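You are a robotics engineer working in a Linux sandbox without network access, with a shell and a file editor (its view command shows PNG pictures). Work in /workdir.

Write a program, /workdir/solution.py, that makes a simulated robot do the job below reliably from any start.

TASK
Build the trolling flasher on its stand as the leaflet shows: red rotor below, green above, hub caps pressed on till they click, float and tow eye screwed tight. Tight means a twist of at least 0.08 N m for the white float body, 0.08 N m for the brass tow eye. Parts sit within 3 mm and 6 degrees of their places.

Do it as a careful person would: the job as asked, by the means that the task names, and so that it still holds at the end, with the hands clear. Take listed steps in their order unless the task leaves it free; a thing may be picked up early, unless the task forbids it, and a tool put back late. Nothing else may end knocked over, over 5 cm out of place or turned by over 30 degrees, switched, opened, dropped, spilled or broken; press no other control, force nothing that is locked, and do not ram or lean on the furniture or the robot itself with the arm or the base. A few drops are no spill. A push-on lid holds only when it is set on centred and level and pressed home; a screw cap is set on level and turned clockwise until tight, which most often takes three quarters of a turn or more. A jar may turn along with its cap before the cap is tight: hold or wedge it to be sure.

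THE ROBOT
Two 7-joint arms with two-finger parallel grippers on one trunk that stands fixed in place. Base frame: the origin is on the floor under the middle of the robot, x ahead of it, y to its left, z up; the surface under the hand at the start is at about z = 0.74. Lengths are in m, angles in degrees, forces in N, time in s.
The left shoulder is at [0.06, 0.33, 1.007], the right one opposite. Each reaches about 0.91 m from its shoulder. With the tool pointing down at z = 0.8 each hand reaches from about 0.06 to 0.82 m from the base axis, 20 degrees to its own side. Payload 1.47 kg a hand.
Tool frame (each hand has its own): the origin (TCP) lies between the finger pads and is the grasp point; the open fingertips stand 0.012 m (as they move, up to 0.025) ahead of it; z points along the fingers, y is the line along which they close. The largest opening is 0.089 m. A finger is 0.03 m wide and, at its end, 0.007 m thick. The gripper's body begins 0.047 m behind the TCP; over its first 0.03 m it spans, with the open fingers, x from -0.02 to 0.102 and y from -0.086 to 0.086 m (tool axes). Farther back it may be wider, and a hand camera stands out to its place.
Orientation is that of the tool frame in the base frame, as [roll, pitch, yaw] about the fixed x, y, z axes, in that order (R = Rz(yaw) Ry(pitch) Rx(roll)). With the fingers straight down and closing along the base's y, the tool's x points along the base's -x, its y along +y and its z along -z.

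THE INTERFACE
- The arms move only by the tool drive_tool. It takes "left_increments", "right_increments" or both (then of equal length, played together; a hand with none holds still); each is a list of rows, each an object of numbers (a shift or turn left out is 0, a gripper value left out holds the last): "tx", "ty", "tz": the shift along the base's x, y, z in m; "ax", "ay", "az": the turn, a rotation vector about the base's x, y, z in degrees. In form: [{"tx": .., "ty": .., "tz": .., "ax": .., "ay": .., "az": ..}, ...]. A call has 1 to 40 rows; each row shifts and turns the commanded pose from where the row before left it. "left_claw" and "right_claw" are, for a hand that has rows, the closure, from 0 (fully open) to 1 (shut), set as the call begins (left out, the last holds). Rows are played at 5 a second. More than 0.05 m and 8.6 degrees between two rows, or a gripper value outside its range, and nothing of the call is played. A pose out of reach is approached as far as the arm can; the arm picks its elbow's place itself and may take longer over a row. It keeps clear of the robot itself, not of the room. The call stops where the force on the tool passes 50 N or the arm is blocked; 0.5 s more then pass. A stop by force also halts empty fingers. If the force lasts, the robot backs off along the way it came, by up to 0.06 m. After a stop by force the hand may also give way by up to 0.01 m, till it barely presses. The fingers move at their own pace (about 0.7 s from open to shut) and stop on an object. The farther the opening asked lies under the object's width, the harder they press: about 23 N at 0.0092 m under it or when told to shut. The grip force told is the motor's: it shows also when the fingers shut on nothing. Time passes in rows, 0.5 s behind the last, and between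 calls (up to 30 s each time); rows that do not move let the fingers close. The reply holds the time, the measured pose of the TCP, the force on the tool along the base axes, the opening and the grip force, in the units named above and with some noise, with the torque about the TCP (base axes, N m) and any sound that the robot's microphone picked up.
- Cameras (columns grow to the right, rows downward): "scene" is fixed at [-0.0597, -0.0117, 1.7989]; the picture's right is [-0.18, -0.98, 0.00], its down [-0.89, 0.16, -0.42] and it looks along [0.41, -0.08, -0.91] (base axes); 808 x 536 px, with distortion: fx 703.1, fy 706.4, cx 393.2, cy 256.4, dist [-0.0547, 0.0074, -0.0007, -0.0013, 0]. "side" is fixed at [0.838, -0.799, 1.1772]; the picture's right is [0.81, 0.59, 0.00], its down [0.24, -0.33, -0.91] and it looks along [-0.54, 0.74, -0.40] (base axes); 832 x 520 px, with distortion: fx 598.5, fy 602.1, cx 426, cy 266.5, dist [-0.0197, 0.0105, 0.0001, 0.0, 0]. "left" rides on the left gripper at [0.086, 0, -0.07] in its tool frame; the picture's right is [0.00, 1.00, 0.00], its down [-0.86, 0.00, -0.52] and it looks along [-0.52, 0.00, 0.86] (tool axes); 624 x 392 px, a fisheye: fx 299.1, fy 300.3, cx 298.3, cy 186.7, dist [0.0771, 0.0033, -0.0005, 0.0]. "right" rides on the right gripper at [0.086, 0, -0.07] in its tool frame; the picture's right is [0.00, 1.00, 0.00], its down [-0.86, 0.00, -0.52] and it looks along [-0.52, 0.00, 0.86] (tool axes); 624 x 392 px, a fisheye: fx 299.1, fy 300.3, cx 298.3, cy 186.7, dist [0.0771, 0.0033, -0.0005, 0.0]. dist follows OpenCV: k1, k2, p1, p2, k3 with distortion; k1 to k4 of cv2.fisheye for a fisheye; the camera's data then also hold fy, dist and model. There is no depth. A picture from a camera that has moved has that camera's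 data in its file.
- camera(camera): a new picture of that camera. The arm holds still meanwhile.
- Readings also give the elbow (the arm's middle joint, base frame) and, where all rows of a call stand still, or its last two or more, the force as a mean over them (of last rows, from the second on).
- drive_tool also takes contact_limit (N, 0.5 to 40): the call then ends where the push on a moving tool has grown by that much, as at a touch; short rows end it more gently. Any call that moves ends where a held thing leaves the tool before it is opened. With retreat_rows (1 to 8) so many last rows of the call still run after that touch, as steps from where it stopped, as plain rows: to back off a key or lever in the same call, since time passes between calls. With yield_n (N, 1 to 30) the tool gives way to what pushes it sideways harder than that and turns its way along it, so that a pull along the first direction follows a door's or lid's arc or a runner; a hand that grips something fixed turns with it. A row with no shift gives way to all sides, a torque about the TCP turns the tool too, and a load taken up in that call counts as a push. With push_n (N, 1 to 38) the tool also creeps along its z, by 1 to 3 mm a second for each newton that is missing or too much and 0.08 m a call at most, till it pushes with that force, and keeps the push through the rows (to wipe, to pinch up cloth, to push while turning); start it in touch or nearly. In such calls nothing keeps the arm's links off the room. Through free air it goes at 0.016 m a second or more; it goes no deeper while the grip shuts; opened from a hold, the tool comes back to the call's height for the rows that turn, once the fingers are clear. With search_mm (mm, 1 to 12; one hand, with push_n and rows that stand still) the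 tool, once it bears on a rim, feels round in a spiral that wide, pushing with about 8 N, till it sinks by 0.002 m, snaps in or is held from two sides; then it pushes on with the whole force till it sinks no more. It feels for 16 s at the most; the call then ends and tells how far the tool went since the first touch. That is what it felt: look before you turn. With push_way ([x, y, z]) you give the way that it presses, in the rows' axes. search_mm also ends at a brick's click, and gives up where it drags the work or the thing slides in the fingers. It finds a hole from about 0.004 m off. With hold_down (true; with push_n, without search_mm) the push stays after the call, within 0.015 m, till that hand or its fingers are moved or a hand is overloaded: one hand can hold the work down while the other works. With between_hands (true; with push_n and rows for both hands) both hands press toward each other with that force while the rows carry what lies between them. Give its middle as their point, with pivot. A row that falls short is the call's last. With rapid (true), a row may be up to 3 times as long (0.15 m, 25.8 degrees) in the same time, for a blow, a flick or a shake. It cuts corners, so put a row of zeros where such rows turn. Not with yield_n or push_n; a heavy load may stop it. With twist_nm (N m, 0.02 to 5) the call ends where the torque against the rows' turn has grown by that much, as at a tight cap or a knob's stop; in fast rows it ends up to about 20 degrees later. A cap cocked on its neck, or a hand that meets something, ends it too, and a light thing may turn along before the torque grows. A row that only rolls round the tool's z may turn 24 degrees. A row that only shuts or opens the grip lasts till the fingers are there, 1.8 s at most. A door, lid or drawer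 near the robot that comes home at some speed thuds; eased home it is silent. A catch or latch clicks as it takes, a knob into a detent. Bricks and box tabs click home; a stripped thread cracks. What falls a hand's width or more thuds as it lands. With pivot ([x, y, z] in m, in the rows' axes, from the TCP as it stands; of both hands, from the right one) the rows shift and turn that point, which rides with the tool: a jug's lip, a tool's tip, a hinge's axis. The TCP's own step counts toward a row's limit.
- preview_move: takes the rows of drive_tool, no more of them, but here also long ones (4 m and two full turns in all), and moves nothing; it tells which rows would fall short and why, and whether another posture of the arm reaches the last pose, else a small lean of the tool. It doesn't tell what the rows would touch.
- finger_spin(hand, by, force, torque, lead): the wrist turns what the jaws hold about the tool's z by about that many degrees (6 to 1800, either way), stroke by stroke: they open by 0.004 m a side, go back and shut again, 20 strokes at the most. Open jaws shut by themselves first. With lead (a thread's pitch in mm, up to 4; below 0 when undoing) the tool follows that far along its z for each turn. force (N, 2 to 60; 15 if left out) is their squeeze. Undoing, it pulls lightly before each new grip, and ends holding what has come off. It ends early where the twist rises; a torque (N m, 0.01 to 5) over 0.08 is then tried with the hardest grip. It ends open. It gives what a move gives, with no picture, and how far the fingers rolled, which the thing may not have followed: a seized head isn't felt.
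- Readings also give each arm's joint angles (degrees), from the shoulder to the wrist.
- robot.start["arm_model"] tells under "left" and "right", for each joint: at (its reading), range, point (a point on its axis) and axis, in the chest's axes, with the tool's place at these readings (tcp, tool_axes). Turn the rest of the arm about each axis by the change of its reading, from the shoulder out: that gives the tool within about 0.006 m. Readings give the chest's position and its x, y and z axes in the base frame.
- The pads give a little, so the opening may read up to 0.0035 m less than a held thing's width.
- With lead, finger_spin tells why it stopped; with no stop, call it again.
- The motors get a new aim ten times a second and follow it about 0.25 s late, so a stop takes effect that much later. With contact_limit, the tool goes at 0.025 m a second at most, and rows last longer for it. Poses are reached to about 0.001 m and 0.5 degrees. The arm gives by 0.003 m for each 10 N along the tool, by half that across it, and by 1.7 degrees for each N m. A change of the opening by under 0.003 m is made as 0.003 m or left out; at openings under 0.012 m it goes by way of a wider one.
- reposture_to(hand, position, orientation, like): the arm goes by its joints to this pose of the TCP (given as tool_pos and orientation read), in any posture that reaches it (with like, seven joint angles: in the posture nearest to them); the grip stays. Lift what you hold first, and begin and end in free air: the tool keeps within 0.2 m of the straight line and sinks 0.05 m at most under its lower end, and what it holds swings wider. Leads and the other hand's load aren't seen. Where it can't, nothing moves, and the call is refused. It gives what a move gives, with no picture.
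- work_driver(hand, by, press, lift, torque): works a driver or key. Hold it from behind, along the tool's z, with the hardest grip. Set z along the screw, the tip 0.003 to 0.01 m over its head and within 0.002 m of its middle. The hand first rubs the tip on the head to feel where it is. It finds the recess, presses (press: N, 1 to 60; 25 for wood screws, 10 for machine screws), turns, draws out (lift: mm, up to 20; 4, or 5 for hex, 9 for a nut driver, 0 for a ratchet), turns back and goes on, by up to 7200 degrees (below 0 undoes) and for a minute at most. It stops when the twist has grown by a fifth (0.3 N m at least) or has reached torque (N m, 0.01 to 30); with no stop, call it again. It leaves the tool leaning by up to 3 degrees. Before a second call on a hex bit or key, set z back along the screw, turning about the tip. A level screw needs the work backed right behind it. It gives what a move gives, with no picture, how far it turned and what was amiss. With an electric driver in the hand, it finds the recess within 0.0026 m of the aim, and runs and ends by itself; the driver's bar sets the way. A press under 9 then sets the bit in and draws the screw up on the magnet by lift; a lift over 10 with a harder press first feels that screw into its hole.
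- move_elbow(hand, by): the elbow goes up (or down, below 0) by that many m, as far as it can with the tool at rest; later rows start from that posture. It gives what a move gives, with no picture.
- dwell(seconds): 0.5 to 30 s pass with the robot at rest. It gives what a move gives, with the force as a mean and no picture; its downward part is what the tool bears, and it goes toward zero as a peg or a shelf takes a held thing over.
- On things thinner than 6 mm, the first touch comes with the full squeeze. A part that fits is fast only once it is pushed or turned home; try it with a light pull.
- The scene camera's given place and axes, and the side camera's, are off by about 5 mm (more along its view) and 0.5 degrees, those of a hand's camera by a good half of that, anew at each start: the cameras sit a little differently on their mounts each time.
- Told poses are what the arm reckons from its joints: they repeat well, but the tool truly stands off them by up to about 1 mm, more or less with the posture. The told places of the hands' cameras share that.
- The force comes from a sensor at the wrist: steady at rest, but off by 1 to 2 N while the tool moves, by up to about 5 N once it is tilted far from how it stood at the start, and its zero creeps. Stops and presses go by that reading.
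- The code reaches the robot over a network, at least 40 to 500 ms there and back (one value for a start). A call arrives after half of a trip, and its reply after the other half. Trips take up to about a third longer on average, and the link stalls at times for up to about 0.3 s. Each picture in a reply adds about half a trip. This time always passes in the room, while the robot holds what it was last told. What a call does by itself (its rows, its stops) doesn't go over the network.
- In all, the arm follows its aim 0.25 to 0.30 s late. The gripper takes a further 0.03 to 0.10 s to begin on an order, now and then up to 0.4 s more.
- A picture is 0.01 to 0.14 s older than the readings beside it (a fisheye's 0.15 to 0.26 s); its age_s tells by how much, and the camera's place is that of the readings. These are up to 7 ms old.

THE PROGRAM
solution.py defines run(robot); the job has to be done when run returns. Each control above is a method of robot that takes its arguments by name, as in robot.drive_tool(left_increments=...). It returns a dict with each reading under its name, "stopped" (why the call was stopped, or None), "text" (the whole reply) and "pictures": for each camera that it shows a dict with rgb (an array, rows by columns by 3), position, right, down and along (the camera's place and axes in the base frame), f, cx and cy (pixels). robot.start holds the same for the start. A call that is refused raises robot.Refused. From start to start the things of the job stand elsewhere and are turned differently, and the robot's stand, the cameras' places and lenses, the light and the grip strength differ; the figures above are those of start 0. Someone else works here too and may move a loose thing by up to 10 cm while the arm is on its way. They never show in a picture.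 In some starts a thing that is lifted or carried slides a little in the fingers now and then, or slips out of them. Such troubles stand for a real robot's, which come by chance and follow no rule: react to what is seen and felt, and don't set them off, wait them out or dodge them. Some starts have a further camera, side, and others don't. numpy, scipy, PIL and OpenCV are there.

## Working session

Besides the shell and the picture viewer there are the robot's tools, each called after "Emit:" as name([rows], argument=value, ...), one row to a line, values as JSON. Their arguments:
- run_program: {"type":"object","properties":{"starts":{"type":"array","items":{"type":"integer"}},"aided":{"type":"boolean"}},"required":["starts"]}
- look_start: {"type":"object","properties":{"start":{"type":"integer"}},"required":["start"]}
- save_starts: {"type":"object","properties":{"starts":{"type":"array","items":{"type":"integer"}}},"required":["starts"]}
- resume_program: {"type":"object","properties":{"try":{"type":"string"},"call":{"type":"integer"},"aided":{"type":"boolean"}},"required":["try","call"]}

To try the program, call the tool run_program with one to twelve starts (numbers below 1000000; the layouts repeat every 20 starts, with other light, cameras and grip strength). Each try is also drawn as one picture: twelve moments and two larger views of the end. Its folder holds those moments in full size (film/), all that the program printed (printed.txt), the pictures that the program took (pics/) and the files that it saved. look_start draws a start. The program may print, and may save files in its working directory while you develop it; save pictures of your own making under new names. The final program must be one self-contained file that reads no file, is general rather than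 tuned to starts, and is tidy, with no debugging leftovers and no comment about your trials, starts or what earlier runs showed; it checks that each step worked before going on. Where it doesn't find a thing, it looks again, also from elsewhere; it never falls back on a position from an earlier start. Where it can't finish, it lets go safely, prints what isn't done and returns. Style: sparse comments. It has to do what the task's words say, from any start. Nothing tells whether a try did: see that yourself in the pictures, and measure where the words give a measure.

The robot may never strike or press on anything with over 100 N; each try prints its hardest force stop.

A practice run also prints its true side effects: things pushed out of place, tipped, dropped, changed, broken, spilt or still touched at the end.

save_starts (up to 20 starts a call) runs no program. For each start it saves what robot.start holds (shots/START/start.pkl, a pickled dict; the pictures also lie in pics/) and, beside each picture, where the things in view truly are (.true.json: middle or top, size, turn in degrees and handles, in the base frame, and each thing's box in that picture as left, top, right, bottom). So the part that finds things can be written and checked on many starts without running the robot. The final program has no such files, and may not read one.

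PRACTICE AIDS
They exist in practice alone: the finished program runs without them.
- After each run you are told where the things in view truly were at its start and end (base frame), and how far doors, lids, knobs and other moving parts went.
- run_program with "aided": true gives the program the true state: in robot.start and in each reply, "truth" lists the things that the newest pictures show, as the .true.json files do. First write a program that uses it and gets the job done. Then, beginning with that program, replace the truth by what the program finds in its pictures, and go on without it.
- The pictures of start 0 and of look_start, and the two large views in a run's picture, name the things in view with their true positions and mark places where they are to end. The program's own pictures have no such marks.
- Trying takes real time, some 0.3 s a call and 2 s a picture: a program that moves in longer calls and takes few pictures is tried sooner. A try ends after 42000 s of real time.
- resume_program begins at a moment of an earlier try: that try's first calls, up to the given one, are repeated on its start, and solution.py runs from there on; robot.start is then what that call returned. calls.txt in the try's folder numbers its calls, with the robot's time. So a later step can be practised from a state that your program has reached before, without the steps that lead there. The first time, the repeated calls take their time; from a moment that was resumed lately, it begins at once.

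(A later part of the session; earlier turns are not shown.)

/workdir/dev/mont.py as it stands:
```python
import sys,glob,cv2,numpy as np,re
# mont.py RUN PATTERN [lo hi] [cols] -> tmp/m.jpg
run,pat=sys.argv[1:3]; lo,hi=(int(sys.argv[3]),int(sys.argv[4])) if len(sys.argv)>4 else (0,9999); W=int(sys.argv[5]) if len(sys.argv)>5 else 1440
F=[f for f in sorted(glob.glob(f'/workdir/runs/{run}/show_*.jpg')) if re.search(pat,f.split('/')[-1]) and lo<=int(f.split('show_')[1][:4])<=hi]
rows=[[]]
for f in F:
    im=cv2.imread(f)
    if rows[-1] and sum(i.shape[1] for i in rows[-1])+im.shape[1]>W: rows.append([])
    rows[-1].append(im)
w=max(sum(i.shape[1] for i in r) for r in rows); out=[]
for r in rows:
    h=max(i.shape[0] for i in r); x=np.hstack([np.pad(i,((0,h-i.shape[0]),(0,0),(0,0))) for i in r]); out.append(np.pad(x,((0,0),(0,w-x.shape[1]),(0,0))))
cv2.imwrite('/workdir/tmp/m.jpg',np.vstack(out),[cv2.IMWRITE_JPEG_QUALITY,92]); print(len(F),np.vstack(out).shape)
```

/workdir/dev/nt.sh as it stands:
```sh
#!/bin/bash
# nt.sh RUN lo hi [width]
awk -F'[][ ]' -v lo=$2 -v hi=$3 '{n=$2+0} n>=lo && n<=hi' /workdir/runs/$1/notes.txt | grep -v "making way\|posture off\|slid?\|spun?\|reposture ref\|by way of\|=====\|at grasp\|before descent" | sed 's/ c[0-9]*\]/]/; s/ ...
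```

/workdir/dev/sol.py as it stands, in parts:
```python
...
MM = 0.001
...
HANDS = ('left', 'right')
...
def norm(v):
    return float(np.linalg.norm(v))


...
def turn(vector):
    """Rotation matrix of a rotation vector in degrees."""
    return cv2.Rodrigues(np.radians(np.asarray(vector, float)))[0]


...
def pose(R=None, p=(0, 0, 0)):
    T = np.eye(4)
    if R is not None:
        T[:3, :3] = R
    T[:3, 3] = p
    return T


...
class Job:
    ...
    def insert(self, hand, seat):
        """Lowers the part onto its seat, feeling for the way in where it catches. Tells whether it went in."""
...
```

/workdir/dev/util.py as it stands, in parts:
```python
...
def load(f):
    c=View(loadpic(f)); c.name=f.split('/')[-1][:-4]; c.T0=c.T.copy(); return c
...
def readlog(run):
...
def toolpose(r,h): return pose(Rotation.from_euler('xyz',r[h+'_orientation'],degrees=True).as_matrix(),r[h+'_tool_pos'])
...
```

```bash
cd /workdir; export OMP_NUM_THREADS=1; cat > tmp/e1.py <<'E'
import sys; sys.path.insert(0,'/workdir/dev')
from util import *
import re
# reconstruct commanded pose and list the tracking error after each free-air call
rows=[]
for s in (0,1,4,7,10,13):
    L=readlog(f'/workdir/runs/012_start{s}')
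    cmd={h:toolpose(L[0][2],h) for h in HANDS}; prev={h:cmd[h] for h in HANDS}
    for n,(name,a,r,t) in enumerate(L):
        if not isinstance(r,dict) or 'left_tool_pos' not in r or n==0: continue
        if name=='reposture_to':
            h=a['hand']; cmd[h]=pose(Rotation.from_euler('xyz',a['orientation'],degrees=True).as_matrix(),a['position']); d=None
        elif name=='drive_tool':
            h=next(h for h in HANDS if h+'_increments' in a); d=np.zeros(6)
            for row in a[h+'_increments']:
                x=np.array([row.get(k,0) for k in('tx','ty','tz','ax','ay','az')]); d+=x
                cmd[h]=pose(turn(x[3:])@cmd[h][:3,:3],cmd[h][:3,3]+x[:3])
        else: continue
        T=toolpose(r,h); ok=not r['stopped'] and 'push_n' not in a
        rows.append((s,n,h,name,d,ok,(T[:3,3]-cmd[h][:3,3])/MM,'contact_limit' in a,np.array(r[h+'_joint angles']),np.array(r[h+'_wrist_force']),cmd[h].copy(),T))
        if not ok: cmd[h]=T
pickle.dump(rows,open('/workdir/tmp/track.pkl','wb'))
k=0
for i,x in enumerate(rows):
    s,n,h,name,d,ok,e,cl=x[:8]
    if name=='drive_tool' and ok and -0.02<d[2]<-0.012 and norm(d[:2])<0.008 and not cl:
        nx=[y for y in rows[i+1:i+4] if y[2]==h][:2]
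        if len(nx)==2 and nx[0][4] is not None and -0.006<nx[0][4][2]<0.002 and nx[1][7]:
            k+=1
            if k%3==0: print(s,n,h[0],'A',(d[:3]/MM).round(1),e.round(1),'B',(nx[0][4][:3]/MM).round(1),nx[0][6].round(1),'C',nx[1][6][:2].round(1),nx[1][9][:2].round(1))
E
python tmp/e1.py
```

```text
0 99 l A [  2.2  -1.  -16. ] [0.5 0.8 0.7] B [ 0.1 -0.7 -1.4] [0.  0.4 0.5] C [-0.3  0.2] [-0.4  0.4]
0 193 l A [ -0.2   0.3 -18.5] [-0.1 -0.8  0.8] B [-1.  -1.5 -3.2] [0.5 0.8 0.3] C [ 0.8 -0.7] [-0.1  2. ]
0 291 l A [ -0.5  -0.5 -15.7] [-0.3  0.1  0.6] B [-1.1 -0.8 -1.8] [0.1 0.1 0.5] C [ 1.  -0.5] [0.2 0.6]
0 542 r A [  2.   -1.3 -15.1] [ 0.2 -0.3  0.6] B [ 0.3  0.9 -1.3] [-0.2 -0.   0.1] C [-0.2  0. ] [-1.7  0.2]
0 767 l A [ -0.3   0.3 -13.6] [ 0.4  0.3 -0.6] B [ 0.4 -0.2 -2.9] [ 0.2  0.  -0.3] C [ 0.4 -0.1] [0.3 1. ]
0 874 l A [ -1.5  -0.8 -12. ] [0.  1.  0.6] B [-0.9 -0.3 -2.1] [ 1.  -0.1  0.7] C [ 0.6 -0.4] [0.5 0.5]
1 101 l A [  0.8  -0.9 -16.9] [-0.  -0.3 -0. ] B [-0.5  0.4 -2.2] [0.2 0.4 0.1] C [-0.1  0.2] [-0.2 -0.2]
1 295 l A [  0.2  -0.4 -16.7] [0.4 0.3 0.1] B [ 0.5  0.2 -1.6] [0.3 0.5 0.8] C [0.4 0.2] [-0.6  0.3]
1 394 l A [  0.5  -0.4 -14.6] [ 0.5 -0.3  0.7] B [-0.4 -0.6 -1.6] [-0.5 -0.2 -0.5] C [ 0.8 -0.2] [0.3 0.6]
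1 637 r A [  0.9   0.3 -14. ] [-0.4  0.   0.7] B [-0.   0.1 -1.8] [-0.4 -0.2 -0.2] C [0.7 0.4] [ 1.1 -0.6]
1 742 l A [  0.9   1.  -13.5] [0.1 0.2 0.5] B [ 0.4 -0.1 -1.5] [-0.1  0.6 -0.5] C [ 0.5 -0.1] [-0.9  0.6]
4 46 l A [ -0.6  -1.6 -18. ] [-0.3 -0.1  1.1] B [ 0.2  0.9 -2.5] [ 0.6 -0.   0.5] C [ 0.1 -0.7] [-0.5  0. ]
4 126 l A [ -1.1  -0.6 -17.3] [0.1 0.4 0.3] B [ 0.1 -0.8 -1.6] [0.4 0.6 0.4] C [ 0.3 -0.2] [-0.9  0.2]
4 303 r A [  1.1   0.3 -16.6] [-0.6 -0.1 -0.3] B [-1.   0.3 -1.8] [ 0.1  0.4 -0.9] C [ 0.8 -0.3] [-0.4 -1.2]
4 625 r A [  0.2   2.3 -14.1] [0.2 0.2 0.5] B [ 0.7  2.3 -0.8] [ 0.2 -1.  -0.1] C [0.3 0.8] [-0.2 -0.2]
4 715 r A [ -1.    0.1 -14.3] [ 0.  -0.1 -0. ] B [-0.2 -0.7 -2. ] [-0.1  0.6 -0. ] C [ 0.8 -0. ] [-0.8 -0.6]
4 809 r A [  1.4   0.2 -14.5] [ 0.2  0.3 -0.1] B [ 0.5 -0.  -1.8] [0.5 0.9 0.1] C [0.6 0.7] [-0.2 -0.5]
4 957 l A [ -3.6   0.4 -14.5] [-0.5 -0.2  0.1] B [-2.3  0.3 -2.4] [-0.8 -0.4 -0.5] C [0. 0.] [-0.1  0.1]
7 83 r A [ -0.2   0.7 -18.3] [-0.5  0.1 -0.4] B [-0.2 -0.4 -1.3] [-0.1  0.2 -0.3] C [-0.1  1.1] [0.3 0.1]
7 167 l A [ -2.    1.5 -17.1] [ 0.1 -0.2  0.1] B [ 0.1 -0.2 -2.5] [0.4 0.  0. ] C [ 0.4 -0.2] [0.4 1.5]
7 551 l A [  1.    0.2 -17.5] [-0.2  0.1 -0.5] B [-0.3 -0.3 -2.5] [ 0.4 -0.1  0.1] C [ 0.7 -0.4] [ 0.3 -0.2]
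7 917 l A [  3.2  -1.6 -15.2] [ 0.4 -0.6  0.5] B [ 0.4 -0.7 -1.2] [-0.   0.4 -0.2] C [ 0.7 -1.8] [-0.3 -2.2]
7 1206 l A [ -1.   -0.3 -15.5] [ 0.4  0.  -0.1] B [-0.4 -0.3 -1.7] [-0.5 -0.   0.3] C [-0.6 -0.3] [-0.8 -0.9]
7 1407 l A [ -0.6   2.2 -14.9] [-0.4  0.7 -0.9] B [-1.1 -0.4 -2.6] [ 0.1  0.2 -0.1] C [0.6 0.1] [ 0.2 -0.1]
10 97 l A [  0.9  -1.1 -16.9] [-0.1  0.2  0.5] B [ 0.8 -0.  -1.7] [ 0.3 -0.3 -0.4] C [ 0.5 -0.6] [-0.3  0. ]
10 177 l A [ -0.1   0.5 -16.1] [ 0.5  0.6 -0. ] B [ 0.  -0.7 -1.8] [ 0.1 -0.4  0.2] C [ 0.2 -0.1] [-0.9  1.1]
10 270 r A [  1.6  -0.7 -16.8] [0.1 0.4 0.3] B [ 0.5  0.7 -1.6] [-0.3 -0.  -0.4] C [-0.3  0.5] [-0.7  0. ]
10 549 r A [  0.5   0.1 -13.8] [-0.  -0.  -0.4] B [-0.   0.1 -2.1] [-0.  -0.2 -0.2] C [-0.   1.2] [-1.1  0. ]
10 630 r A [ -1.7  -0.7 -13.1] [-0.4  0.2 -0.4] B [ 0.2 -0.1 -3. ] [-0.2  0.2 -0.5] C [-0.   0.7] [-1.   0.6]
10 798 r A [  0.5  -1.3 -13.1] [-0.3  0.1 -0.2] B [-2.2 -0.1 -2.7] [0.2 0.4 0.2] C [0.9 0.3] [0.5 0.1]
13 100 l A [  1.1  -1.1 -16.2] [0.3 0.4 0.1] B [ 0.1  0.8 -1.7] [ 0.3 -0.1 -0.5] C [0.2 0.5] [ 0.  -0.3]
13 227 l A [  0.6  -0.8 -17.8] [ 0.  -0.1  0.5] B [ 0.3 -0.2 -1.8] [0.6 0.1 0.3] C [ 0.9 -0.5] [-0.2  0.3]
13 428 l A [  0.4   0.9 -15.9] [ 0.5 -0.1 -0.3] B [ 0.5  0.2 -1.9] [-0.1 -0.5  0.6] C [ 0.1 -0. ] [ 0.3 -1.1]
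13 638 l A [ -0.7   2.4 -13.8] [ 0.1 -0.4 -0.1] B [-0.9 -0.3 -2.6] [ 0.3 -0.5 -0.1] C [ 0.3 -0.2] [ 0.2 -0.9]
13 739 r A [  1.3   1.4 -14.3] [-0.2  0.3  0.7] B [ 1.  -0.2 -1.2] [ 0.3 -0.3 -0.2] C [0.5 0.2] [-1.8 -0.5]
13 906 r A [  0.5  -3.4 -15.1] [-0.1 -0.   0.6] B [-0.   0.5 -1.8] [ 0.  -0.8 -0.4] C [ 0.6 -0.2] [-1.4  0.7]
```

```bash
cd /workdir; export OMP_NUM_THREADS=1; cat > dev/calls.py <<'E'
import sys; sys.path.insert(0,'/workdir/dev')
from util import *
L=readlog('/workdir/runs/'+sys.argv[1])
for n in range(int(sys.argv[2]),min(int(sys.argv[3])+1,len(L))):
    name,a,r,t=L[n]
    if name=='camera': continue
    if not isinstance(r,dict): print(n,name,'REFUSED',r[:100]); continue
    h=a.get('hand') or next((h for h in HANDS if h+'_increments' in a),'left'); rows=a.get(h+'_increments',[])
    d=sum((np.array([x.get(k,0) for k in('tx','ty','tz','ax','ay','az')]) for x in rows),np.zeros(6))
    o={k[:9]:(round(v,2) if isinstance(v,float) else v) for k,v in a.items() if k not in(h+'_increments','hand','position','orientation','like','push_way')}
    f=lambda v,k=1:' '.join(f'{x:.{k}f}' for x in v)
    print(n,f"t{r['time']:.1f}",h[0],name[:5],len(rows),f(d[:3]/MM),'|',f(d[3:],0),o or '','-> p',f(np.array(r[h+'_tool_pos'])/MM),'yaw',f"{r[h+'_orientation'][2]:.0f}",'F',f(r[h+'_wrist_force']),'M',f(r[h+'_moment'],3),'o',f"{r[h+'_opening']/MM:.1f}",'STOP' if r['stopped'] else '')
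E
python dev/calls.py 012_start10 801 818; python dev/calls.py 012_start10 848 856; grep -n "tightening" runs/012_start0/notes.txt | head -3;  python dev/calls.py 012_start0 915 932
```

```text
801 t1398.9 r drive 1 -2.2 -0.1 -2.7 | -0 -2 0  -> p 340.4 11.5 998.3 yaw -178 F -0.4 0.4 0.9 M -0.050 -0.060 -0.020 o 4.0 
802 t1401.1 r drive 9 -0.1 0.0 -14.0 | 0 -0 0 {'contact_l': 6} -> p 341.0 11.4 992.8 yaw -179 F 0.5 0.1 0.9 M -0.010 0.040 -0.010 o 4.0 STOP
803 t1418.3 r drive 2 0.0 0.0 0.0 | 0 0 0 {'push_n': 6, 'search_mm': 3} -> p 341.4 10.0 992.6 yaw -179 F 0.0 0.4 4.9 M -0.040 0.040 -0.010 o 4.0 
804 t1419.5 r drive 3 -0.1 0.0 -8.5 | 0 0 0 {'contact_l': 6} -> p 340.9 10.0 992.7 yaw -179 F 0.3 0.2 1.2 M -0.010 -0.010 -0.020 o 4.0 STOP
805 t1420.5 r drive 1 0.0 0.0 7.4 | 0 0 0  -> p 341.2 9.8 1000.1 yaw -179 F -0.2 0.4 0.5 M -0.050 -0.040 -0.020 o 4.0 
806 t1421.2 r drive 1 -1.1 1.1 0.1 | -0 0 1  -> p 339.9 10.6 999.9 yaw -178 F 0.0 0.5 0.4 M -0.070 -0.010 -0.020 o 4.0 
809 t1423.9 r drive 1 0.4 0.2 -1.6 | -0 -2 0  -> p 339.7 10.5 999.0 yaw -178 F 0.0 0.2 0.1 M -0.030 -0.010 -0.010 o 4.0 
810 t1426.2 r drive 9 -0.1 0.0 -14.0 | 0 -0 0 {'contact_l': 6} -> p 340.2 11.0 992.6 yaw -178 F 0.3 0.0 1.0 M 0.020 0.020 -0.010 o 4.0 STOP
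811 t1443.4 r drive 2 0.0 0.0 0.0 | 0 0 0 {'push_n': 6, 'search_mm': 3} -> p 341.1 8.9 992.2 yaw -178 F -0.6 0.0 4.9 M -0.010 -0.070 0.000 o 4.0 
812 t1444.6 r drive 3 -0.1 0.0 -7.7 | 0 0 0 {'contact_l': 6} -> p 340.7 8.9 992.2 yaw -178 F 0.0 0.0 0.5 M 0.010 -0.060 -0.020 o 4.0 STOP
813 t1452.0 r drive 30 1.9 2.1 -1.5 | -1 0 -90 {'twist_nm': 0.05} -> p 342.0 10.6 991.7 yaw 92 F -0.5 0.8 3.9 M 0.010 -0.090 0.010 o 4.0 
814 t1453.0 r drive 1 0.0 0.0 0.0 | 0 0 0 {'right_cla': 0.57} -> p 341.8 10.7 990.6 yaw 92 F 0.0 0.1 0.7 M -0.010 -0.020 -0.020 o 38.1 
815 t1458.5 r drive 23 0.2 -4.0 1.5 | 1 -0 180  -> p 342.2 7.4 991.4 yaw -88 F -0.3 -0.3 0.7 M 0.030 -0.070 -0.010 o 38.1 
816 t1459.7 r drive 1 0.0 0.0 0.0 | 0 0 0 {'right_cla': 1.0} -> p 342.2 6.8 991.4 yaw -88 F -0.3 0.2 1.0 M -0.090 -0.050 -0.010 o 4.0 
817 t1470.3 r drive 40 -1.8 2.9 -1.5 | -1 0 -120 {'twist_nm': 0.05} -> p 339.9 9.9 991.4 yaw 152 F -1.1 0.0 4.4 M 0.010 0.070 0.010 o 4.0 
818 t1474.9 r drive 20 1.7 1.1 -0.0 | -0 0 -60 {'twist_nm': 0.05} -> p 342.6 10.7 990.9 yaw 92 F -0.6 1.2 2.7 M 0.040 0.030 0.000 o 4.0 
848 t1609.5 r drive 20 1.7 1.1 -0.0 | -0 0 -60 {'twist_nm': 0.05} -> p 343.1 12.1 991.6 yaw 92 F -0.9 0.5 3.9 M 0.200 0.020 0.000 o 4.0 
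849 t1610.9 r drive 1 0.0 0.0 0.0 | 0 0 0 {'right_cla': 0.57} -> p 343.5 11.3 990.5 yaw 92 F -0.1 0.0 1.2 M 0.020 -0.010 -0.010 o 38.1 
850 t1616.2 r drive 23 0.2 -4.0 1.5 | 1 -0 180  -> p 343.3 7.2 992.3 yaw -88 F -0.4 0.4 0.7 M -0.060 -0.070 -0.010 o 38.1 
851 t1617.4 r drive 1 0.0 0.0 0.0 | 0 0 0 {'right_cla': 1.0} -> p 343.3 7.2 992.3 yaw -88 F -0.8 0.3 0.8 M -0.050 -0.070 -0.020 o 4.0 
852 t1626.5 r drive 40 -1.8 2.9 -1.5 | -1 0 -120 {'twist_nm': 0.05} -> p 340.2 8.4 992.0 yaw -157 F -1.1 -0.1 1.7 M 0.010 -0.100 -0.030 o 4.0 STOP
853 t1627.5 r drive 6 1.0 -0.1 -1.3 | -0 -1 -4 {'twist_nm': 0.12} -> p 340.6 8.3 992.1 yaw -158 F -0.6 0.0 1.4 M -0.040 -0.020 -0.020 o 4.0 STOP
854 t1628.8 r drive 1 0.0 0.0 0.0 | 0 0 0 {'right_cla': 0.9} -> p 340.5 8.3 992.1 yaw -158 F -0.3 0.0 1.0 M 0.000 -0.040 -0.020 o 7.9 
855 t1629.8 r drive 2 0.2 -0.1 35.0 | 0 0 0  -> p 340.5 9.1 1027.5 yaw -158 F 0.0 -0.1 1.1 M 0.000 0.000 -0.010 o 7.9 
192:[337 t754 c90] tightening 56.49 0.0 [-0.1 0.3 2.6] 4.8
193:[338 t756 c90] tightening 60.49 0.0 [0.1 0.4 2.8] 4.8
194:[339 t758 c90] tightening 64.49 0.01 [0.1 0.2 2.9] 4.8
915 t2093.1 l drive 40 -3.1 3.8 -1.5 | 1 0 -120 {'twist_nm': 0.05} -> p 389.2 23.5 993.7 yaw 179 F 0.3 1.1 3.3 M -0.120 0.040 0.020 o 4.0 
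916 t2098.0 l drive 20 2.2 1.8 0.0 | 0 0 -60 {'twist_nm': 0.05} -> p 391.1 25.9 993.5 yaw 119 F -0.4 1.1 -0.7 M -0.050 0.050 0.010 o 4.0 
917 t2099.7 l drive 1 0.0 0.0 0.0 | 0 0 0 {'left_claw': 0.57} -> p 391.1 25.9 993.5 yaw 119 F 0.3 0.8 -0.8 M -0.100 0.030 0.000 o 38.1 
918 t2105.2 l drive 23 0.9 -5.6 1.5 | -1 -1 180  -> p 391.8 19.2 994.4 yaw -61 F 0.5 1.1 -1.1 M -0.150 0.060 0.010 o 38.1 
919 t2106.6 l drive 1 0.0 0.0 0.0 | 0 0 0 {'left_claw': 1.0} -> p 392.7 20.1 994.8 yaw -61 F 0.5 0.9 -0.9 M -0.110 0.040 0.010 o 4.0 
920 t2117.7 l drive 40 -3.1 3.8 -1.5 | 1 0 -120 {'twist_nm': 0.05} -> p 388.7 21.3 994.6 yaw -149 F 0.2 1.3 0.2 M -0.160 0.060 0.000 o 4.0 STOP
921 t2119.8 l drive 6 0.4 6.3 -1.3 | -2 -0 -4 {'twist_nm': 0.12} -> p 389.7 27.4 994.6 yaw -153 F 0.0 0.9 1.9 M -0.130 0.080 0.050 o 4.0 
922 t2121.9 l drive 6 -0.0 0.2 0.0 | 0 0 -4 {'twist_nm': 0.12} -> p 389.3 27.4 994.6 yaw -157 F -0.1 0.8 2.0 M -0.190 0.090 0.060 o 4.0 
923 t2124.0 l drive 6 -0.0 0.2 0.0 | 0 0 -4 {'twist_nm': 0.12} -> p 389.3 26.9 994.7 yaw -160 F -0.2 1.2 2.4 M -0.140 0.080 0.080 o 4.0 
924 t2126.1 l drive 6 0.0 0.2 0.0 | 0 0 -4 {'twist_nm': 0.12} -> p 389.4 27.1 994.7 yaw -164 F -0.4 1.6 2.5 M -0.180 0.060 0.090 o 4.0 
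925 t2128.2 l drive 6 0.0 0.2 0.0 | 0 0 -4 {'twist_nm': 0.12} -> p 389.6 27.2 994.7 yaw -168 F -0.2 1.2 2.5 M -0.130 0.080 0.100 o 4.0 
926 t2130.2 l drive 6 0.0 0.2 0.0 | 0 0 -4 {'twist_nm': 0.12} -> p 389.8 27.7 994.8 yaw -173 F -0.6 1.1 2.1 M -0.130 0.010 0.120 o 4.0 
927 t2132.3 l drive 6 0.0 0.2 0.0 | 0 0 -4 {'twist_nm': 0.12} -> p 389.9 27.9 994.8 yaw -177 F 0.3 1.3 2.3 M -0.160 0.140 0.130 o 4.0 
928 t2134.4 l drive 6 0.1 0.2 0.0 | 0 0 -4 {'twist_nm': 0.12} -> p 389.6 27.4 994.7 yaw 180 F -0.1 1.1 2.1 M -0.090 0.060 0.140 o 4.0 
929 t2135.7 l drive 1 0.0 0.0 0.0 | 0 0 0 {'left_claw': 0.9} -> p 389.4 27.5 993.5 yaw 179 F 0.5 0.8 -0.9 M -0.110 0.070 0.000 o 7.9 
930 t2137.0 l drive 2 -0.2 -0.1 35.0 | 0 0 0  -> p 389.0 27.6 1028.2 yaw 179 F 0.2 0.8 -0.8 M -0.110 0.010 0.000 o 7.9 
```

```bash
cd /workdir; export OMP_NUM_THREADS=1; dev/nt.sh 012_start13 895 1000 150 | head -40; python dev/calls.py 012_start13 950 962; python - <<'E'
import pickle
s=pickle.load(open('/workdir/shots/0/start.pkl','rb')); print(s['arm_model']['left']['range'])
E
```

```text
[895 t1570] last look [0.51 0.76 0.05] 0.11 0.94 0.64
[898 t1576] shut 4.0 of 4.0 [-1.3 0. -0.5] 19.7
[905 t1585] sight [ 0.25 -0.73 3.63] [ 0.53 0.12 -0.23] apart [-1.02 0.27 -1.1 ] 0.93 0.53
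[905 t1585] grip right [-1.33 0.03 -1.7 ] [-0.05 3.33 -0.24] judge 0.7 0.61 opening 4.0
[908 t1589] sight [ 0.49 -1.06 4.02] [ 0.44 0.07 -0.24] apart [-1.11 0.5 -1.3 ] 0.93 0.51
[908 t1589] grip right [ 0.47 0.13 -0.51] [-0.1 -0.51 0.49] judge 0.69 0.68 opening 4.0
[910 t1594] stopped right stopped in row 9 : touch
[910 t1594] down [0.08 1.1 6.42] [-1.4 0.7 -0.5]
[911 t1611] searched [-1.44 3.19 5.62] [-1.8 -0.3 4.3]
[912 t1612] stopped right stopped in row 3 : touch
[912 t1612] down again [-0.62 3.37 5.73] [-1.8 0.4 -0.3]
[913 t1623] stroke 0 90.0 0.04 [-1.3 0. 1.3] 4.0 [456.13 -1.43 989.95]
[918 t1644] stroke 1 90.0 -0.0 [-1.8 -0.4 2.1] 4.0 [456.23 -1.03 989.45]
[923 t1665] stroke 2 90.0 -0.0 [-1.3 -0.1 1.9] 4.0 [455.53 -1.13 989.45]
[928 t1690] stroke 3 90.0 0.01 [-1.7 -0.2 1.9] 4.0 [455.23 -1.33 989.05]
[933 t1714] stroke 4 90.0 0.02 [-1.8 0.2 2. ] 4.0 [455.73 -1.23 989.25]
[938 t1739] stroke 5 90.0 0.0 [-1.9 0.3 1.7] 4.0 [455.63 -1.43 989.85]
[943 t1762] stroke 6 90.0 0.03 [-1.7 0.1 2.2] 4.0 [455.63 -1.13 989.85]
[948 t1785] stroke 7 90.0 0.01 [-1.5 -0.1 2.4] 4.0 [455.63 -0.83 989.15]
[952 t1799] stopped right stopped in row 26 : the torque grew by the amount asked [-1.6 0.2 -0.2] [-0.07 -0.26 -0.04]
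[953 t1801] tightening -11.86 0.05 [-1.5 -0.4 3.1] 4.0
[954 t1803] tightening -7.86 0.06 [-1.8 -0.2 2.9] 4.0
[955 t1805] tightening -3.86 0.02 [-1.7 0. 2.8] 4.0
[956 t1808] tightening 0.14 0.08 [-1.7 -0.5 3. ] 4.0
[957 t1809] tightening 4.14 0.1 [-1.8 -0.5 2.4] 4.5
[958 t1811] tightening 8.14 0.1 [-1.7 -0.6 2.6] 4.5
[959 t1813] tightening 12.14 0.12 [-1.7 -0.6 3. ] 4.5
[963 t1815] on tower eye [-0.21 -0.42 2.76] [ 4.94 -2.18 154.53] 0.8 0.43
[963 t1815] SETBACK Lost the eye is not in its place
[987 t1842] survey [ 0.46 -0. ] 90.5 []
[991 t1849] sight [-0.87 0.79 3.93] [ 0.2 1. -14.04] apart [-0.51 -0.62 -0.62] 0.91 0.32
[991 t1849] on tower eye [ 0.8 -0.43 3.2 ] [-1.42 -1.78 2.37] 0.82 0.62
[991 t1849] plan 0.4 right width 4.0 q 0.4 lean 1.93 set model
[994 t1856] last look [-0.17 -0.7 0.29] 0.54 0.87 0.55
[997 t1862] shut 4.0 of 4.0 [-1.7 0. -0.6] 20.0
[998 t1863] stopped right stopped in row 2 : the torque grew by the amount asked [-1.4 0.2 -0.5] [-0.03 -0.27 -0.03]
[999 t1864] stopped right stopped in row 5 : the torque grew by the amount asked [-1.7 0.1 0.4] [-0.03 -0.32 0.02]
[999 t1864] tightening 4.44 0.04 [-1.7 0.1 0.4] 4.0
950 t1791.7 r drive 23 3.8 -0.1 1.5 | 0 -1 180  -> p 459.7 -1.9 990.9 yaw 0 F -1.7 0.1 -0.3 M -0.020 -0.250 -0.020 o 38.1 
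951 t1792.9 r drive 1 0.0 0.0 0.0 | 0 0 0 {'right_cla': 1.0} -> p 459.6 -1.7 990.5 yaw 0 F -1.4 0.2 0.5 M -0.070 -0.200 0.000 o 4.0 
952 t1799.0 r drive 40 -2.9 -1.6 -1.5 | -0 1 -120 {'twist_nm': 0.05} -> p 458.6 -4.6 990.5 yaw -74 F -1.6 0.2 -0.2 M -0.070 -0.260 -0.040 o 4.0 STOP
953 t1801.2 r drive 6 0.2 1.6 -1.6 | -1 0 -4 {'twist_nm': 0.12} -> p 459.4 -2.2 990.5 yaw -77 F -1.5 -0.4 3.1 M -0.020 -0.190 0.050 o 4.0 
954 t1803.1 r drive 6 -0.1 -0.0 0.0 | -0 0 -4 {'twist_nm': 0.12} -> p 459.4 -2.6 990.5 yaw -81 F -1.8 -0.2 2.9 M -0.060 -0.230 0.060 o 4.0 
955 t1804.9 r drive 6 -0.1 -0.0 0.0 | -0 0 -4 {'twist_nm': 0.12} -> p 459.1 -3.0 990.4 yaw -86 F -1.7 0.0 2.8 M 0.010 -0.280 0.020 o 4.0 
956 t1807.5 r drive 6 -0.1 -0.0 0.0 | -0 0 -4 {'twist_nm': 0.12} -> p 459.3 -2.5 990.4 yaw -89 F -1.7 -0.5 3.0 M -0.120 -0.220 0.080 o 4.0 
957 t1809.4 r drive 6 -0.1 0.0 0.0 | -0 0 -4 {'twist_nm': 0.12} -> p 459.0 -2.9 990.4 yaw -94 F -1.8 -0.5 2.4 M -0.260 -0.280 0.100 o 4.5 
958 t1811.2 r drive 6 -0.1 0.0 0.0 | -0 0 -4 {'twist_nm': 0.12} -> p 459.0 -2.3 990.3 yaw -98 F -1.7 -0.6 2.6 M -0.190 -0.230 0.100 o 4.5 
959 t1813.0 r drive 6 -0.1 0.0 0.0 | -0 0 -4 {'twist_nm': 0.12} -> p 459.1 -2.6 990.2 yaw -102 F -1.7 -0.6 3.0 M -0.220 -0.250 0.120 o 4.5 
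960 t1814.4 r drive 1 0.0 0.0 0.0 | 0 0 0 {'right_cla': 0.9} -> p 458.7 -2.4 988.9 yaw -102 F -1.4 0.5 -0.9 M -0.080 -0.220 -0.030 o 8.0 
961 t1815.4 r drive 2 0.0 -0.3 35.0 | 0 0 0  -> p 458.7 -3.2 1023.7 yaw -102 F -1.5 0.4 -1.0 M -0.060 -0.250 -0.030 o 8.0 
[[-175.0, 175.0], [-116.0, 118.0], [-175.0, 175.0], [-3.0, 181.0], [-175.0, 175.0], [-95.0, 178.0], [-175.0, 175.0]]
```

```bash
cd /workdir; export OMP_NUM_THREADS=1; grep -n "float" runs/012_start7/notes.txt | cut -c1-130 | head -20; python dev/calls.py 012_start7 592 612 | cut -c1-170; for s in 0 1 4 7 10 13; do grep -A3 "before descent.*entry 9.0" runs/012_start$s/notes.txt | grep "down\|searched" | cut -c1-60| tr '\n' ' '; echo; done
```

```text
1:[30 t40 c30] survey [ 0.42 -0.02] 173.18 [('red hub', [318, 333, 759], 0, 3029), ('red cap', [340, 255, 754], 0, 2007), ('red va
138:[274 t497 c89] survey [ 0.42 -0.02] 173.18 [('red cap', [340, 255, 754], 0, 1836), ('red vane', [416, 446, 748], 72, 1295), ('
155:[327 t598 c109] survey [ 0.42 -0.02] 173.18 [('red cap', [340, 255, 754], 0, 1924), ('red vane', [473, 175, 761], 91, 1241), (
197:[406 t762 c132] survey [ 0.42 -0.02] 173.18 [('red cap', [340, 255, 754], 0, 2008), ('red vane', [432, -72, 761], 88, 955), ('
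216:[462 t877 c158] survey [ 0.42 -0.02] 173.18 [('red cap', [340, 255, 754], 0, 1835), ('red vane', [519, -352, 752], 25, 968), (
288:[563 t1084 c173] ======== step 8 float []
289:[568 t1093 c174] examined float free 1008.15 moved [-0.22 -0.09 0.81] tilt 89.79 90.02 0.89 0.73
294:[574 t1104 c174] ======== step 8 float ['right']
300:[584 t1126 c175] ======== step 8 float ['left']
346:[669 t1463 c180] on tower float [-0.05 1.19 2.71] [ 0.48 -0.36 3.04] 0.91 0.75
347:[669 t1463 c180] SETBACK Setback the float is not in its place
348:[669 t1463 c180] ======== step 8 float []
352:[676 t1476 c183] on tower float [-0.89 -6.22 10.63] [-1.18 0.88 7.47] 0.59 0.2
353:[676 t1476 c183] SETBACK Lost there is no float to be had
355:[701 t1510 c203] ======== step 8 float []
360:[730 t1571 c220] ======== step 8 float []
366:[759 t1627 c237] ======== step 8 float []
369:[763 t1650 c239] on tower float [0.17 1.86 1.44] [ 0.31 -0.74 -5.82] 0.89 0.63
592 t1144.8 l drive 1 1.5 0.3 -15.2 | -0 1 0  -> p 421.5 -19.2 968.3 yaw -171 F 0.3 0.0 -0.3 M 0.000 0.060 0.020 o 4.7 
595 t1147.4 l drive 1 0.2 0.3 -2.4 | -0 0 0  -> p 421.5 -19.2 966.0 yaw -171 F 0.8 -0.1 0.1 M 0.020 0.130 0.020 o 4.7 
596 t1150.1 l drive 9 -0.1 -0.1 -14.0 | -0 0 0 {'contact_l': 6} -> p 421.7 -20.2 960.2 yaw -171 F 0.3 0.0 1.2 M 0.040 0.050 0.020 o 4.7 STOP
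597 t1167.7 l drive 2 0.0 0.0 0.0 | 0 0 0 {'push_n': 6, 'search_mm': 3} -> p 421.4 -21.9 959.7 yaw -172 F -0.2 0.4 5.5 M 0.060 0.130 0.020 o 4.7 
598 t1169.2 l drive 3 -0.0 -0.0 -7.6 | 0 0 0 {'contact_l': 6} -> p 421.6 -22.1 959.7 yaw -172 F -0.1 0.1 0.7 M 0.100 0.010 0.020 o 4.7 STOP
599 t1178.1 l drive 30 -0.3 -2.2 -1.5 | -1 -0 -90 {'twist_nm': 0.05} -> p 420.0 -24.9 959.3 yaw 99 F 0.8 0.4 2.3 M 0.100 -0.120 0.030 o 4.7 
600 t1179.5 l drive 1 0.0 0.0 0.0 | 0 0 0 {'left_claw': 0.84} -> p 419.9 -24.8 958.3 yaw 99 F 0.2 -0.2 0.2 M 0.030 0.040 0.010 o 14.0 
601 t1185.0 l drive 23 -1.9 2.5 1.5 | 1 1 180  -> p 418.6 -22.3 959.2 yaw -81 F 0.3 0.0 0.4 M 0.020 0.050 0.010 o 14.0 
602 t1186.3 l drive 1 0.0 0.0 0.0 | 0 0 0 {'left_claw': 1.0} -> p 418.5 -22.3 959.1 yaw -82 F 0.7 0.1 0.3 M 0.010 0.020 0.010 o 4.7 
603 t1201.6 l drive 40 2.5 -1.1 -1.5 | -1 -0 -120 {'twist_nm': 0.05} -> p 420.9 -23.5 958.8 yaw 158 F -0.3 1.1 3.5 M 0.180 0.140 0.020 o 5.1 
604 t1206.5 l drive 20 -0.6 -1.5 0.0 | -0 -0 -60 {'twist_nm': 0.05} -> p 420.5 -25.7 958.3 yaw 99 F 0.8 0.9 0.8 M 0.140 -0.060 0.030 o 5.1 
605 t1207.8 l drive 1 0.0 0.0 0.0 | 0 0 0 {'left_claw': 0.84} -> p 420.4 -25.8 958.3 yaw 98 F 0.5 -0.2 1.0 M 0.040 0.090 0.010 o 14.0 
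606 t1213.3 l drive 23 -1.9 2.5 1.5 | 1 1 180  -> p 419.2 -23.3 959.4 yaw -81 F 0.5 0.1 0.8 M 0.010 0.090 0.010 o 14.0 
607 t1214.6 l drive 1 0.0 0.0 0.0 | 0 0 0 {'left_claw': 1.0} -> p 419.2 -23.3 959.4 yaw -82 F 0.9 0.1 0.8 M 0.000 0.090 0.000 o 4.7 
608 t1229.9 l drive 40 2.5 -1.1 -1.5 | -1 -0 -120 {'twist_nm': 0.05} -> p 422.4 -24.7 959.3 yaw 158 F 0.0 1.1 3.7 M 0.200 0.090 0.030 o 5.1 
609 t1234.8 l drive 20 -0.6 -1.5 0.0 | -0 -0 -60 {'twist_nm': 0.05} -> p 421.1 -27.0 958.9 yaw 98 F 0.4 -0.1 3.4 M 0.140 0.040 0.020 o 4.7 
610 t1236.7 l drive 1 0.0 0.0 0.0 | 0 0 0 {'left_claw': 0.84} -> p 421.4 -26.6 957.8 yaw 98 F 0.5 0.0 0.5 M 0.010 0.080 0.010 o 14.0 
611 t1242.2 l drive 23 -1.9 2.5 1.5 | 1 1 180  -> p 419.5 -24.8 959.1 yaw -81 F 0.5 0.0 0.5 M 0.010 0.080 0.000 o 14.0 
612 t1243.5 l drive 1 0.0 0.0 0.0 | 0 0 0 {'left_claw': 1.0} -> p 419.7 -24.7 959.1 yaw -82 F 0.8 0.0 0.5 M 0.000 0.080 0.010 o 4.7 
[295 t534 c89] down [-0.81 1.14 5.91] [0.2 0.6 0.8] [878 t1884 c314] down [ 0.27 -0.64 6.58] [ 0.5 0.5 -0.5] [879 t1902 c314] searched [ 0.71 -3.09 5.91] [0.3 1.2 4.9] 
[398 t640 c92] down [0.88 0.69 5.69] [0.3 0.6 0.3] [911 t1607 c221] down [0.77 0.47 5.5 ] [-0.4 1.2 0.8] 
[376 t621 c101] down [0.59 0.1 5.54] [0.3 0.3 1.3] [961 t1853 c295] down [ 0.12 -0.1 8.8 ] [-0.1 0.1 1.4] [962 t1870 c295] searched [ 2.36 -3.44 8.57] [-0.1 0.5 6.2] [969 t1878 c297] down [-0.67 0.49 8.73] [0.3 0.2 1.1] [970 t1896 c297] searched [-0.52 -1.83 9.03] [0.8 1. 7. ] [977 t1903 c298] down [-0.99 0.21 8.91] [0.1 0.1 1.4] [978 t1921 c298] searched [-0.05 -1.68 8.58] [0.2 0.3 7.3] [988 t1932 c302] down [-1.35 0.3 8.9 ] [-0.1 0.2 1.4] [989 t1950 c302] searched [-0.32 -1.3 8.61] [0.3 0.4 5.8] [996 t1957 c303] down [-0.5 0.59 8.56] [ 0.1 -0.4 1.8] [997 t1975 c303] searched [ 0.24 -2.16 8.43] [0.3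 0.3 6. ] [1004 t1982 c304] down [-1.19 0.43 8.75] [0.3 0.1 2. ] [1005 t2000 c304] searched [-0.18 -1.88 8.81] [0.4 0.3 7. ] 
[596 t1150 c178] down [-0.15 -1.02 6.12] [0.3 0. 1.2] [597 t1168 c178] searched [-0.29 -2.62 5.6 ] [-0.2 0.4 5.5] [1411 t2919 c436] down [-0.27 0.6 7.27] [ 0.2 -0.1 0.2] [1412 t2937 c436] searched [1.66 1.57 7.18] [-0.2 1.8 6.2] [1419 t2947 c437] down [ 1.58 -0.69 10.01] [ 0.4 -0.1 0.3] [1420 t2964 c437] searched [ 5.16 -0.08 9.92] [-0.3 0.2 5.3] [1427 t2973 c438] down [-1.29 -0.16 7.1 ] [ 0.5 -0.4 0.6] [1428 t2991 c438] searched [1.05 1.07 6.8 ] [0.4 0.9 6.4] [1440 t3008 c442] down [-0.44 -0.09 6.75] [ 0.3 -0.8 0.7] [1441 t3026 c442] searched [1.98 0.95 6.54] [0. 1.3 4.8] 
[274 t392 c75] down [0.15 0.16 5.64] [-0.7 0. 0.8] [802 t1401 c258] down [-0.66 -0.46 6.7 ] [0.5 0.1 0.9] [803 t1418 c258] searched [-1.4 0.96 6.52] [0. 0.4 4.9] [810 t1426 c260] down [0.68 0.24 6.11] [0.3 0. 1. ] [811 t1443 c260] searched [-0.46 2.34 5.73] [-0.6 0. 4.9] 
[432 t683 c158] down [0.53 0.42 5.85] [ 0.3 -1.1 -0.1] [910 t1594 c293] down [0.08 1.1 6.42] [-1.4 0.7 -0.5] [911 t1611 c293] searched [-1.44 3.19 5.62] [-1.8 -0.3 4.3] 
```

```bash
cd /workdir; export OMP_NUM_THREADS=1; dev/nt.sh 012_start4 925 1010 130 | grep -v "stopped" | head -40; python dev/mont.py 012_start4 aim_eye 950 1003
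```

```text
[927 t1790] sight [0.52 0.06 3.6 ] [ 0.17 0.53 -1.47] apart [-0.72 0.03 -0.12] 0.94 0.39
[927 t1790] on tower bead [1.19 0.33 0.26] [-1.91 0.54 -7.27] 0.97 0.67
[931 t1798] examined eye flat 686.69 moved [-0.04 -0.47 0.32] tilt 102.72 102.7 0.94 0.59
[931 t1798] plan 5.31 right width 14.0 q 2.39 lean 2.3 pass model
[933 t1803] last look [-0. 0.51 0.13] 0.06 0.93 0.75
[936 t1809] shut 13.9 of 14.0 [-0.5 -0.1 -0.4] 28.1
[937 t1810] hand over 0.51 width 4.0 q 0.4 at [ 0.42 -0.31 0.81]
[945 t1824] grip right [-0.42 -0.43 -0.74] [-0.37 0.1 0.63] judge 0.91 0.63 opening 13.9
[948 t1830] shut 4.1 of 4.0 [ 0. -0.1 0.6] 26.1
[956 t1842] sight [-0.99 0.51 1. ] [-0.24 -0.82 -0.53] apart [0.51 0.63 2.61] 0.95 0.49
[956 t1842] grip left [-2.07 -0.17 1.37] [-1.07 1. 0.24] judge 0.7 0.62 opening 4.1
[959 t1848] sight [-1.04 0.68 0.45] [-0.55 -1.12 -0.47] apart [0.61 0.87 3.08] 0.96 0.51
[959 t1848] grip left [-1.47 -0.05 0.27] [-0.55 2.13 0.03] judge 0.7 0.63 opening 4.1
[961 t1853] down [ 0.12 -0.1 8.8 ] [-0.1 0.1 1.4]
[962 t1870] searched [ 2.36 -3.44 8.57] [-0.1 0.5 6.2]
[963 t1872] down again [ 2.46 -3.32 8.64] [ 0. -0.1 1.3]
[967 t1874] sight [-0.82 0.57 0.4 ] [-0.52 -1.19 -0.46] apart [0.2 1.25 3.26] 0.96 0.5
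[967 t1874] grip left [ 0.23 -0.11 0.11] [-0.23 0.06 0.7 ] judge 0.7 0.58 opening 4.1
[969 t1878] down [-0.67 0.49 8.73] [0.3 0.2 1.1]
[970 t1896] searched [-0.52 -1.83 9.03] [0.8 1. 7. ]
[971 t1897] down again [-0.42 -1.78 9.05] [0.2 0.5 1.4]
[975 t1899] sight [-0.8 0.91 0.41] [-0.58 -1.2 -0.46] apart [0.37 0.97 3.16] 0.96 0.5
[975 t1899] grip left [0.94 0. 0.1 ] [ 0.59 -2.42 -0.2 ] judge 0.7 0.62 opening 4.1
[977 t1903] down [-0.99 0.21 8.91] [0.1 0.1 1.4]
[978 t1921] searched [-0.05 -1.68 8.58] [0.2 0.3 7.3]
[979 t1922] down again [ 0.11 -1.81 8.68] [-0.1 -0.1 1.7]
[980 t1923] SETBACK Setback the eye does not go in
[983 t1924] sight [-0.93 0.59 0.44] [-0.4 -0.98 -0.48] apart [0.79 1.14 3.5 ] 0.95 0.51
[983 t1924] grip left [ 0.17 -0.05 -0.2 ] [ 0.21 -0.33 0.01] judge 0.68 0.64 opening 4.1
[986 t1928] sight [-0.75 0.86 0.76] [-0.58 -1.16 -0.45] apart [0.4 0.99 2.82] 0.96 0.5
[986 t1928] grip left [-0.87 0.08 -0.26] [-0.27 2.43 -0.21] judge 0.71 0.6 opening 4.1
[988 t1932] down [-1.35 0.3 8.9 ] [-0.1 0.2 1.4]
[989 t1950] searched [-0.32 -1.3 8.61] [0.3 0.4 5.8]
[990 t1951] down again [-0.28 -1.83 8.71] [0.4 0.1 1.7]
[994 t1953] sight [-0.4 1.04 0.63] [-0.58 -1.25 -0.44] apart [0.23 1.02 2.99] 0.95 0.51
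[994 t1953] grip left [ 0.15 -0.08 0.32] [-0.02 -0.75 0.26] judge 0.7 0.61 opening 4.1
[996 t1957] down [-0.5 0.59 8.56] [ 0.1 -0.4 1.8]
[997 t1975] searched [ 0.24 -2.16 8.43] [0.3 0.3 6. ]
[998 t1976] down again [ 0.37 -1.96 8.54] [0.2 0.3 1.4]
[1002 t1978] sight [-0.56 1.29 0.66] [-0.63 -1.16 -0.48] apart [0.49 0.72 3.05] 0.96 0.51
8 (1440, 1440, 3)
```

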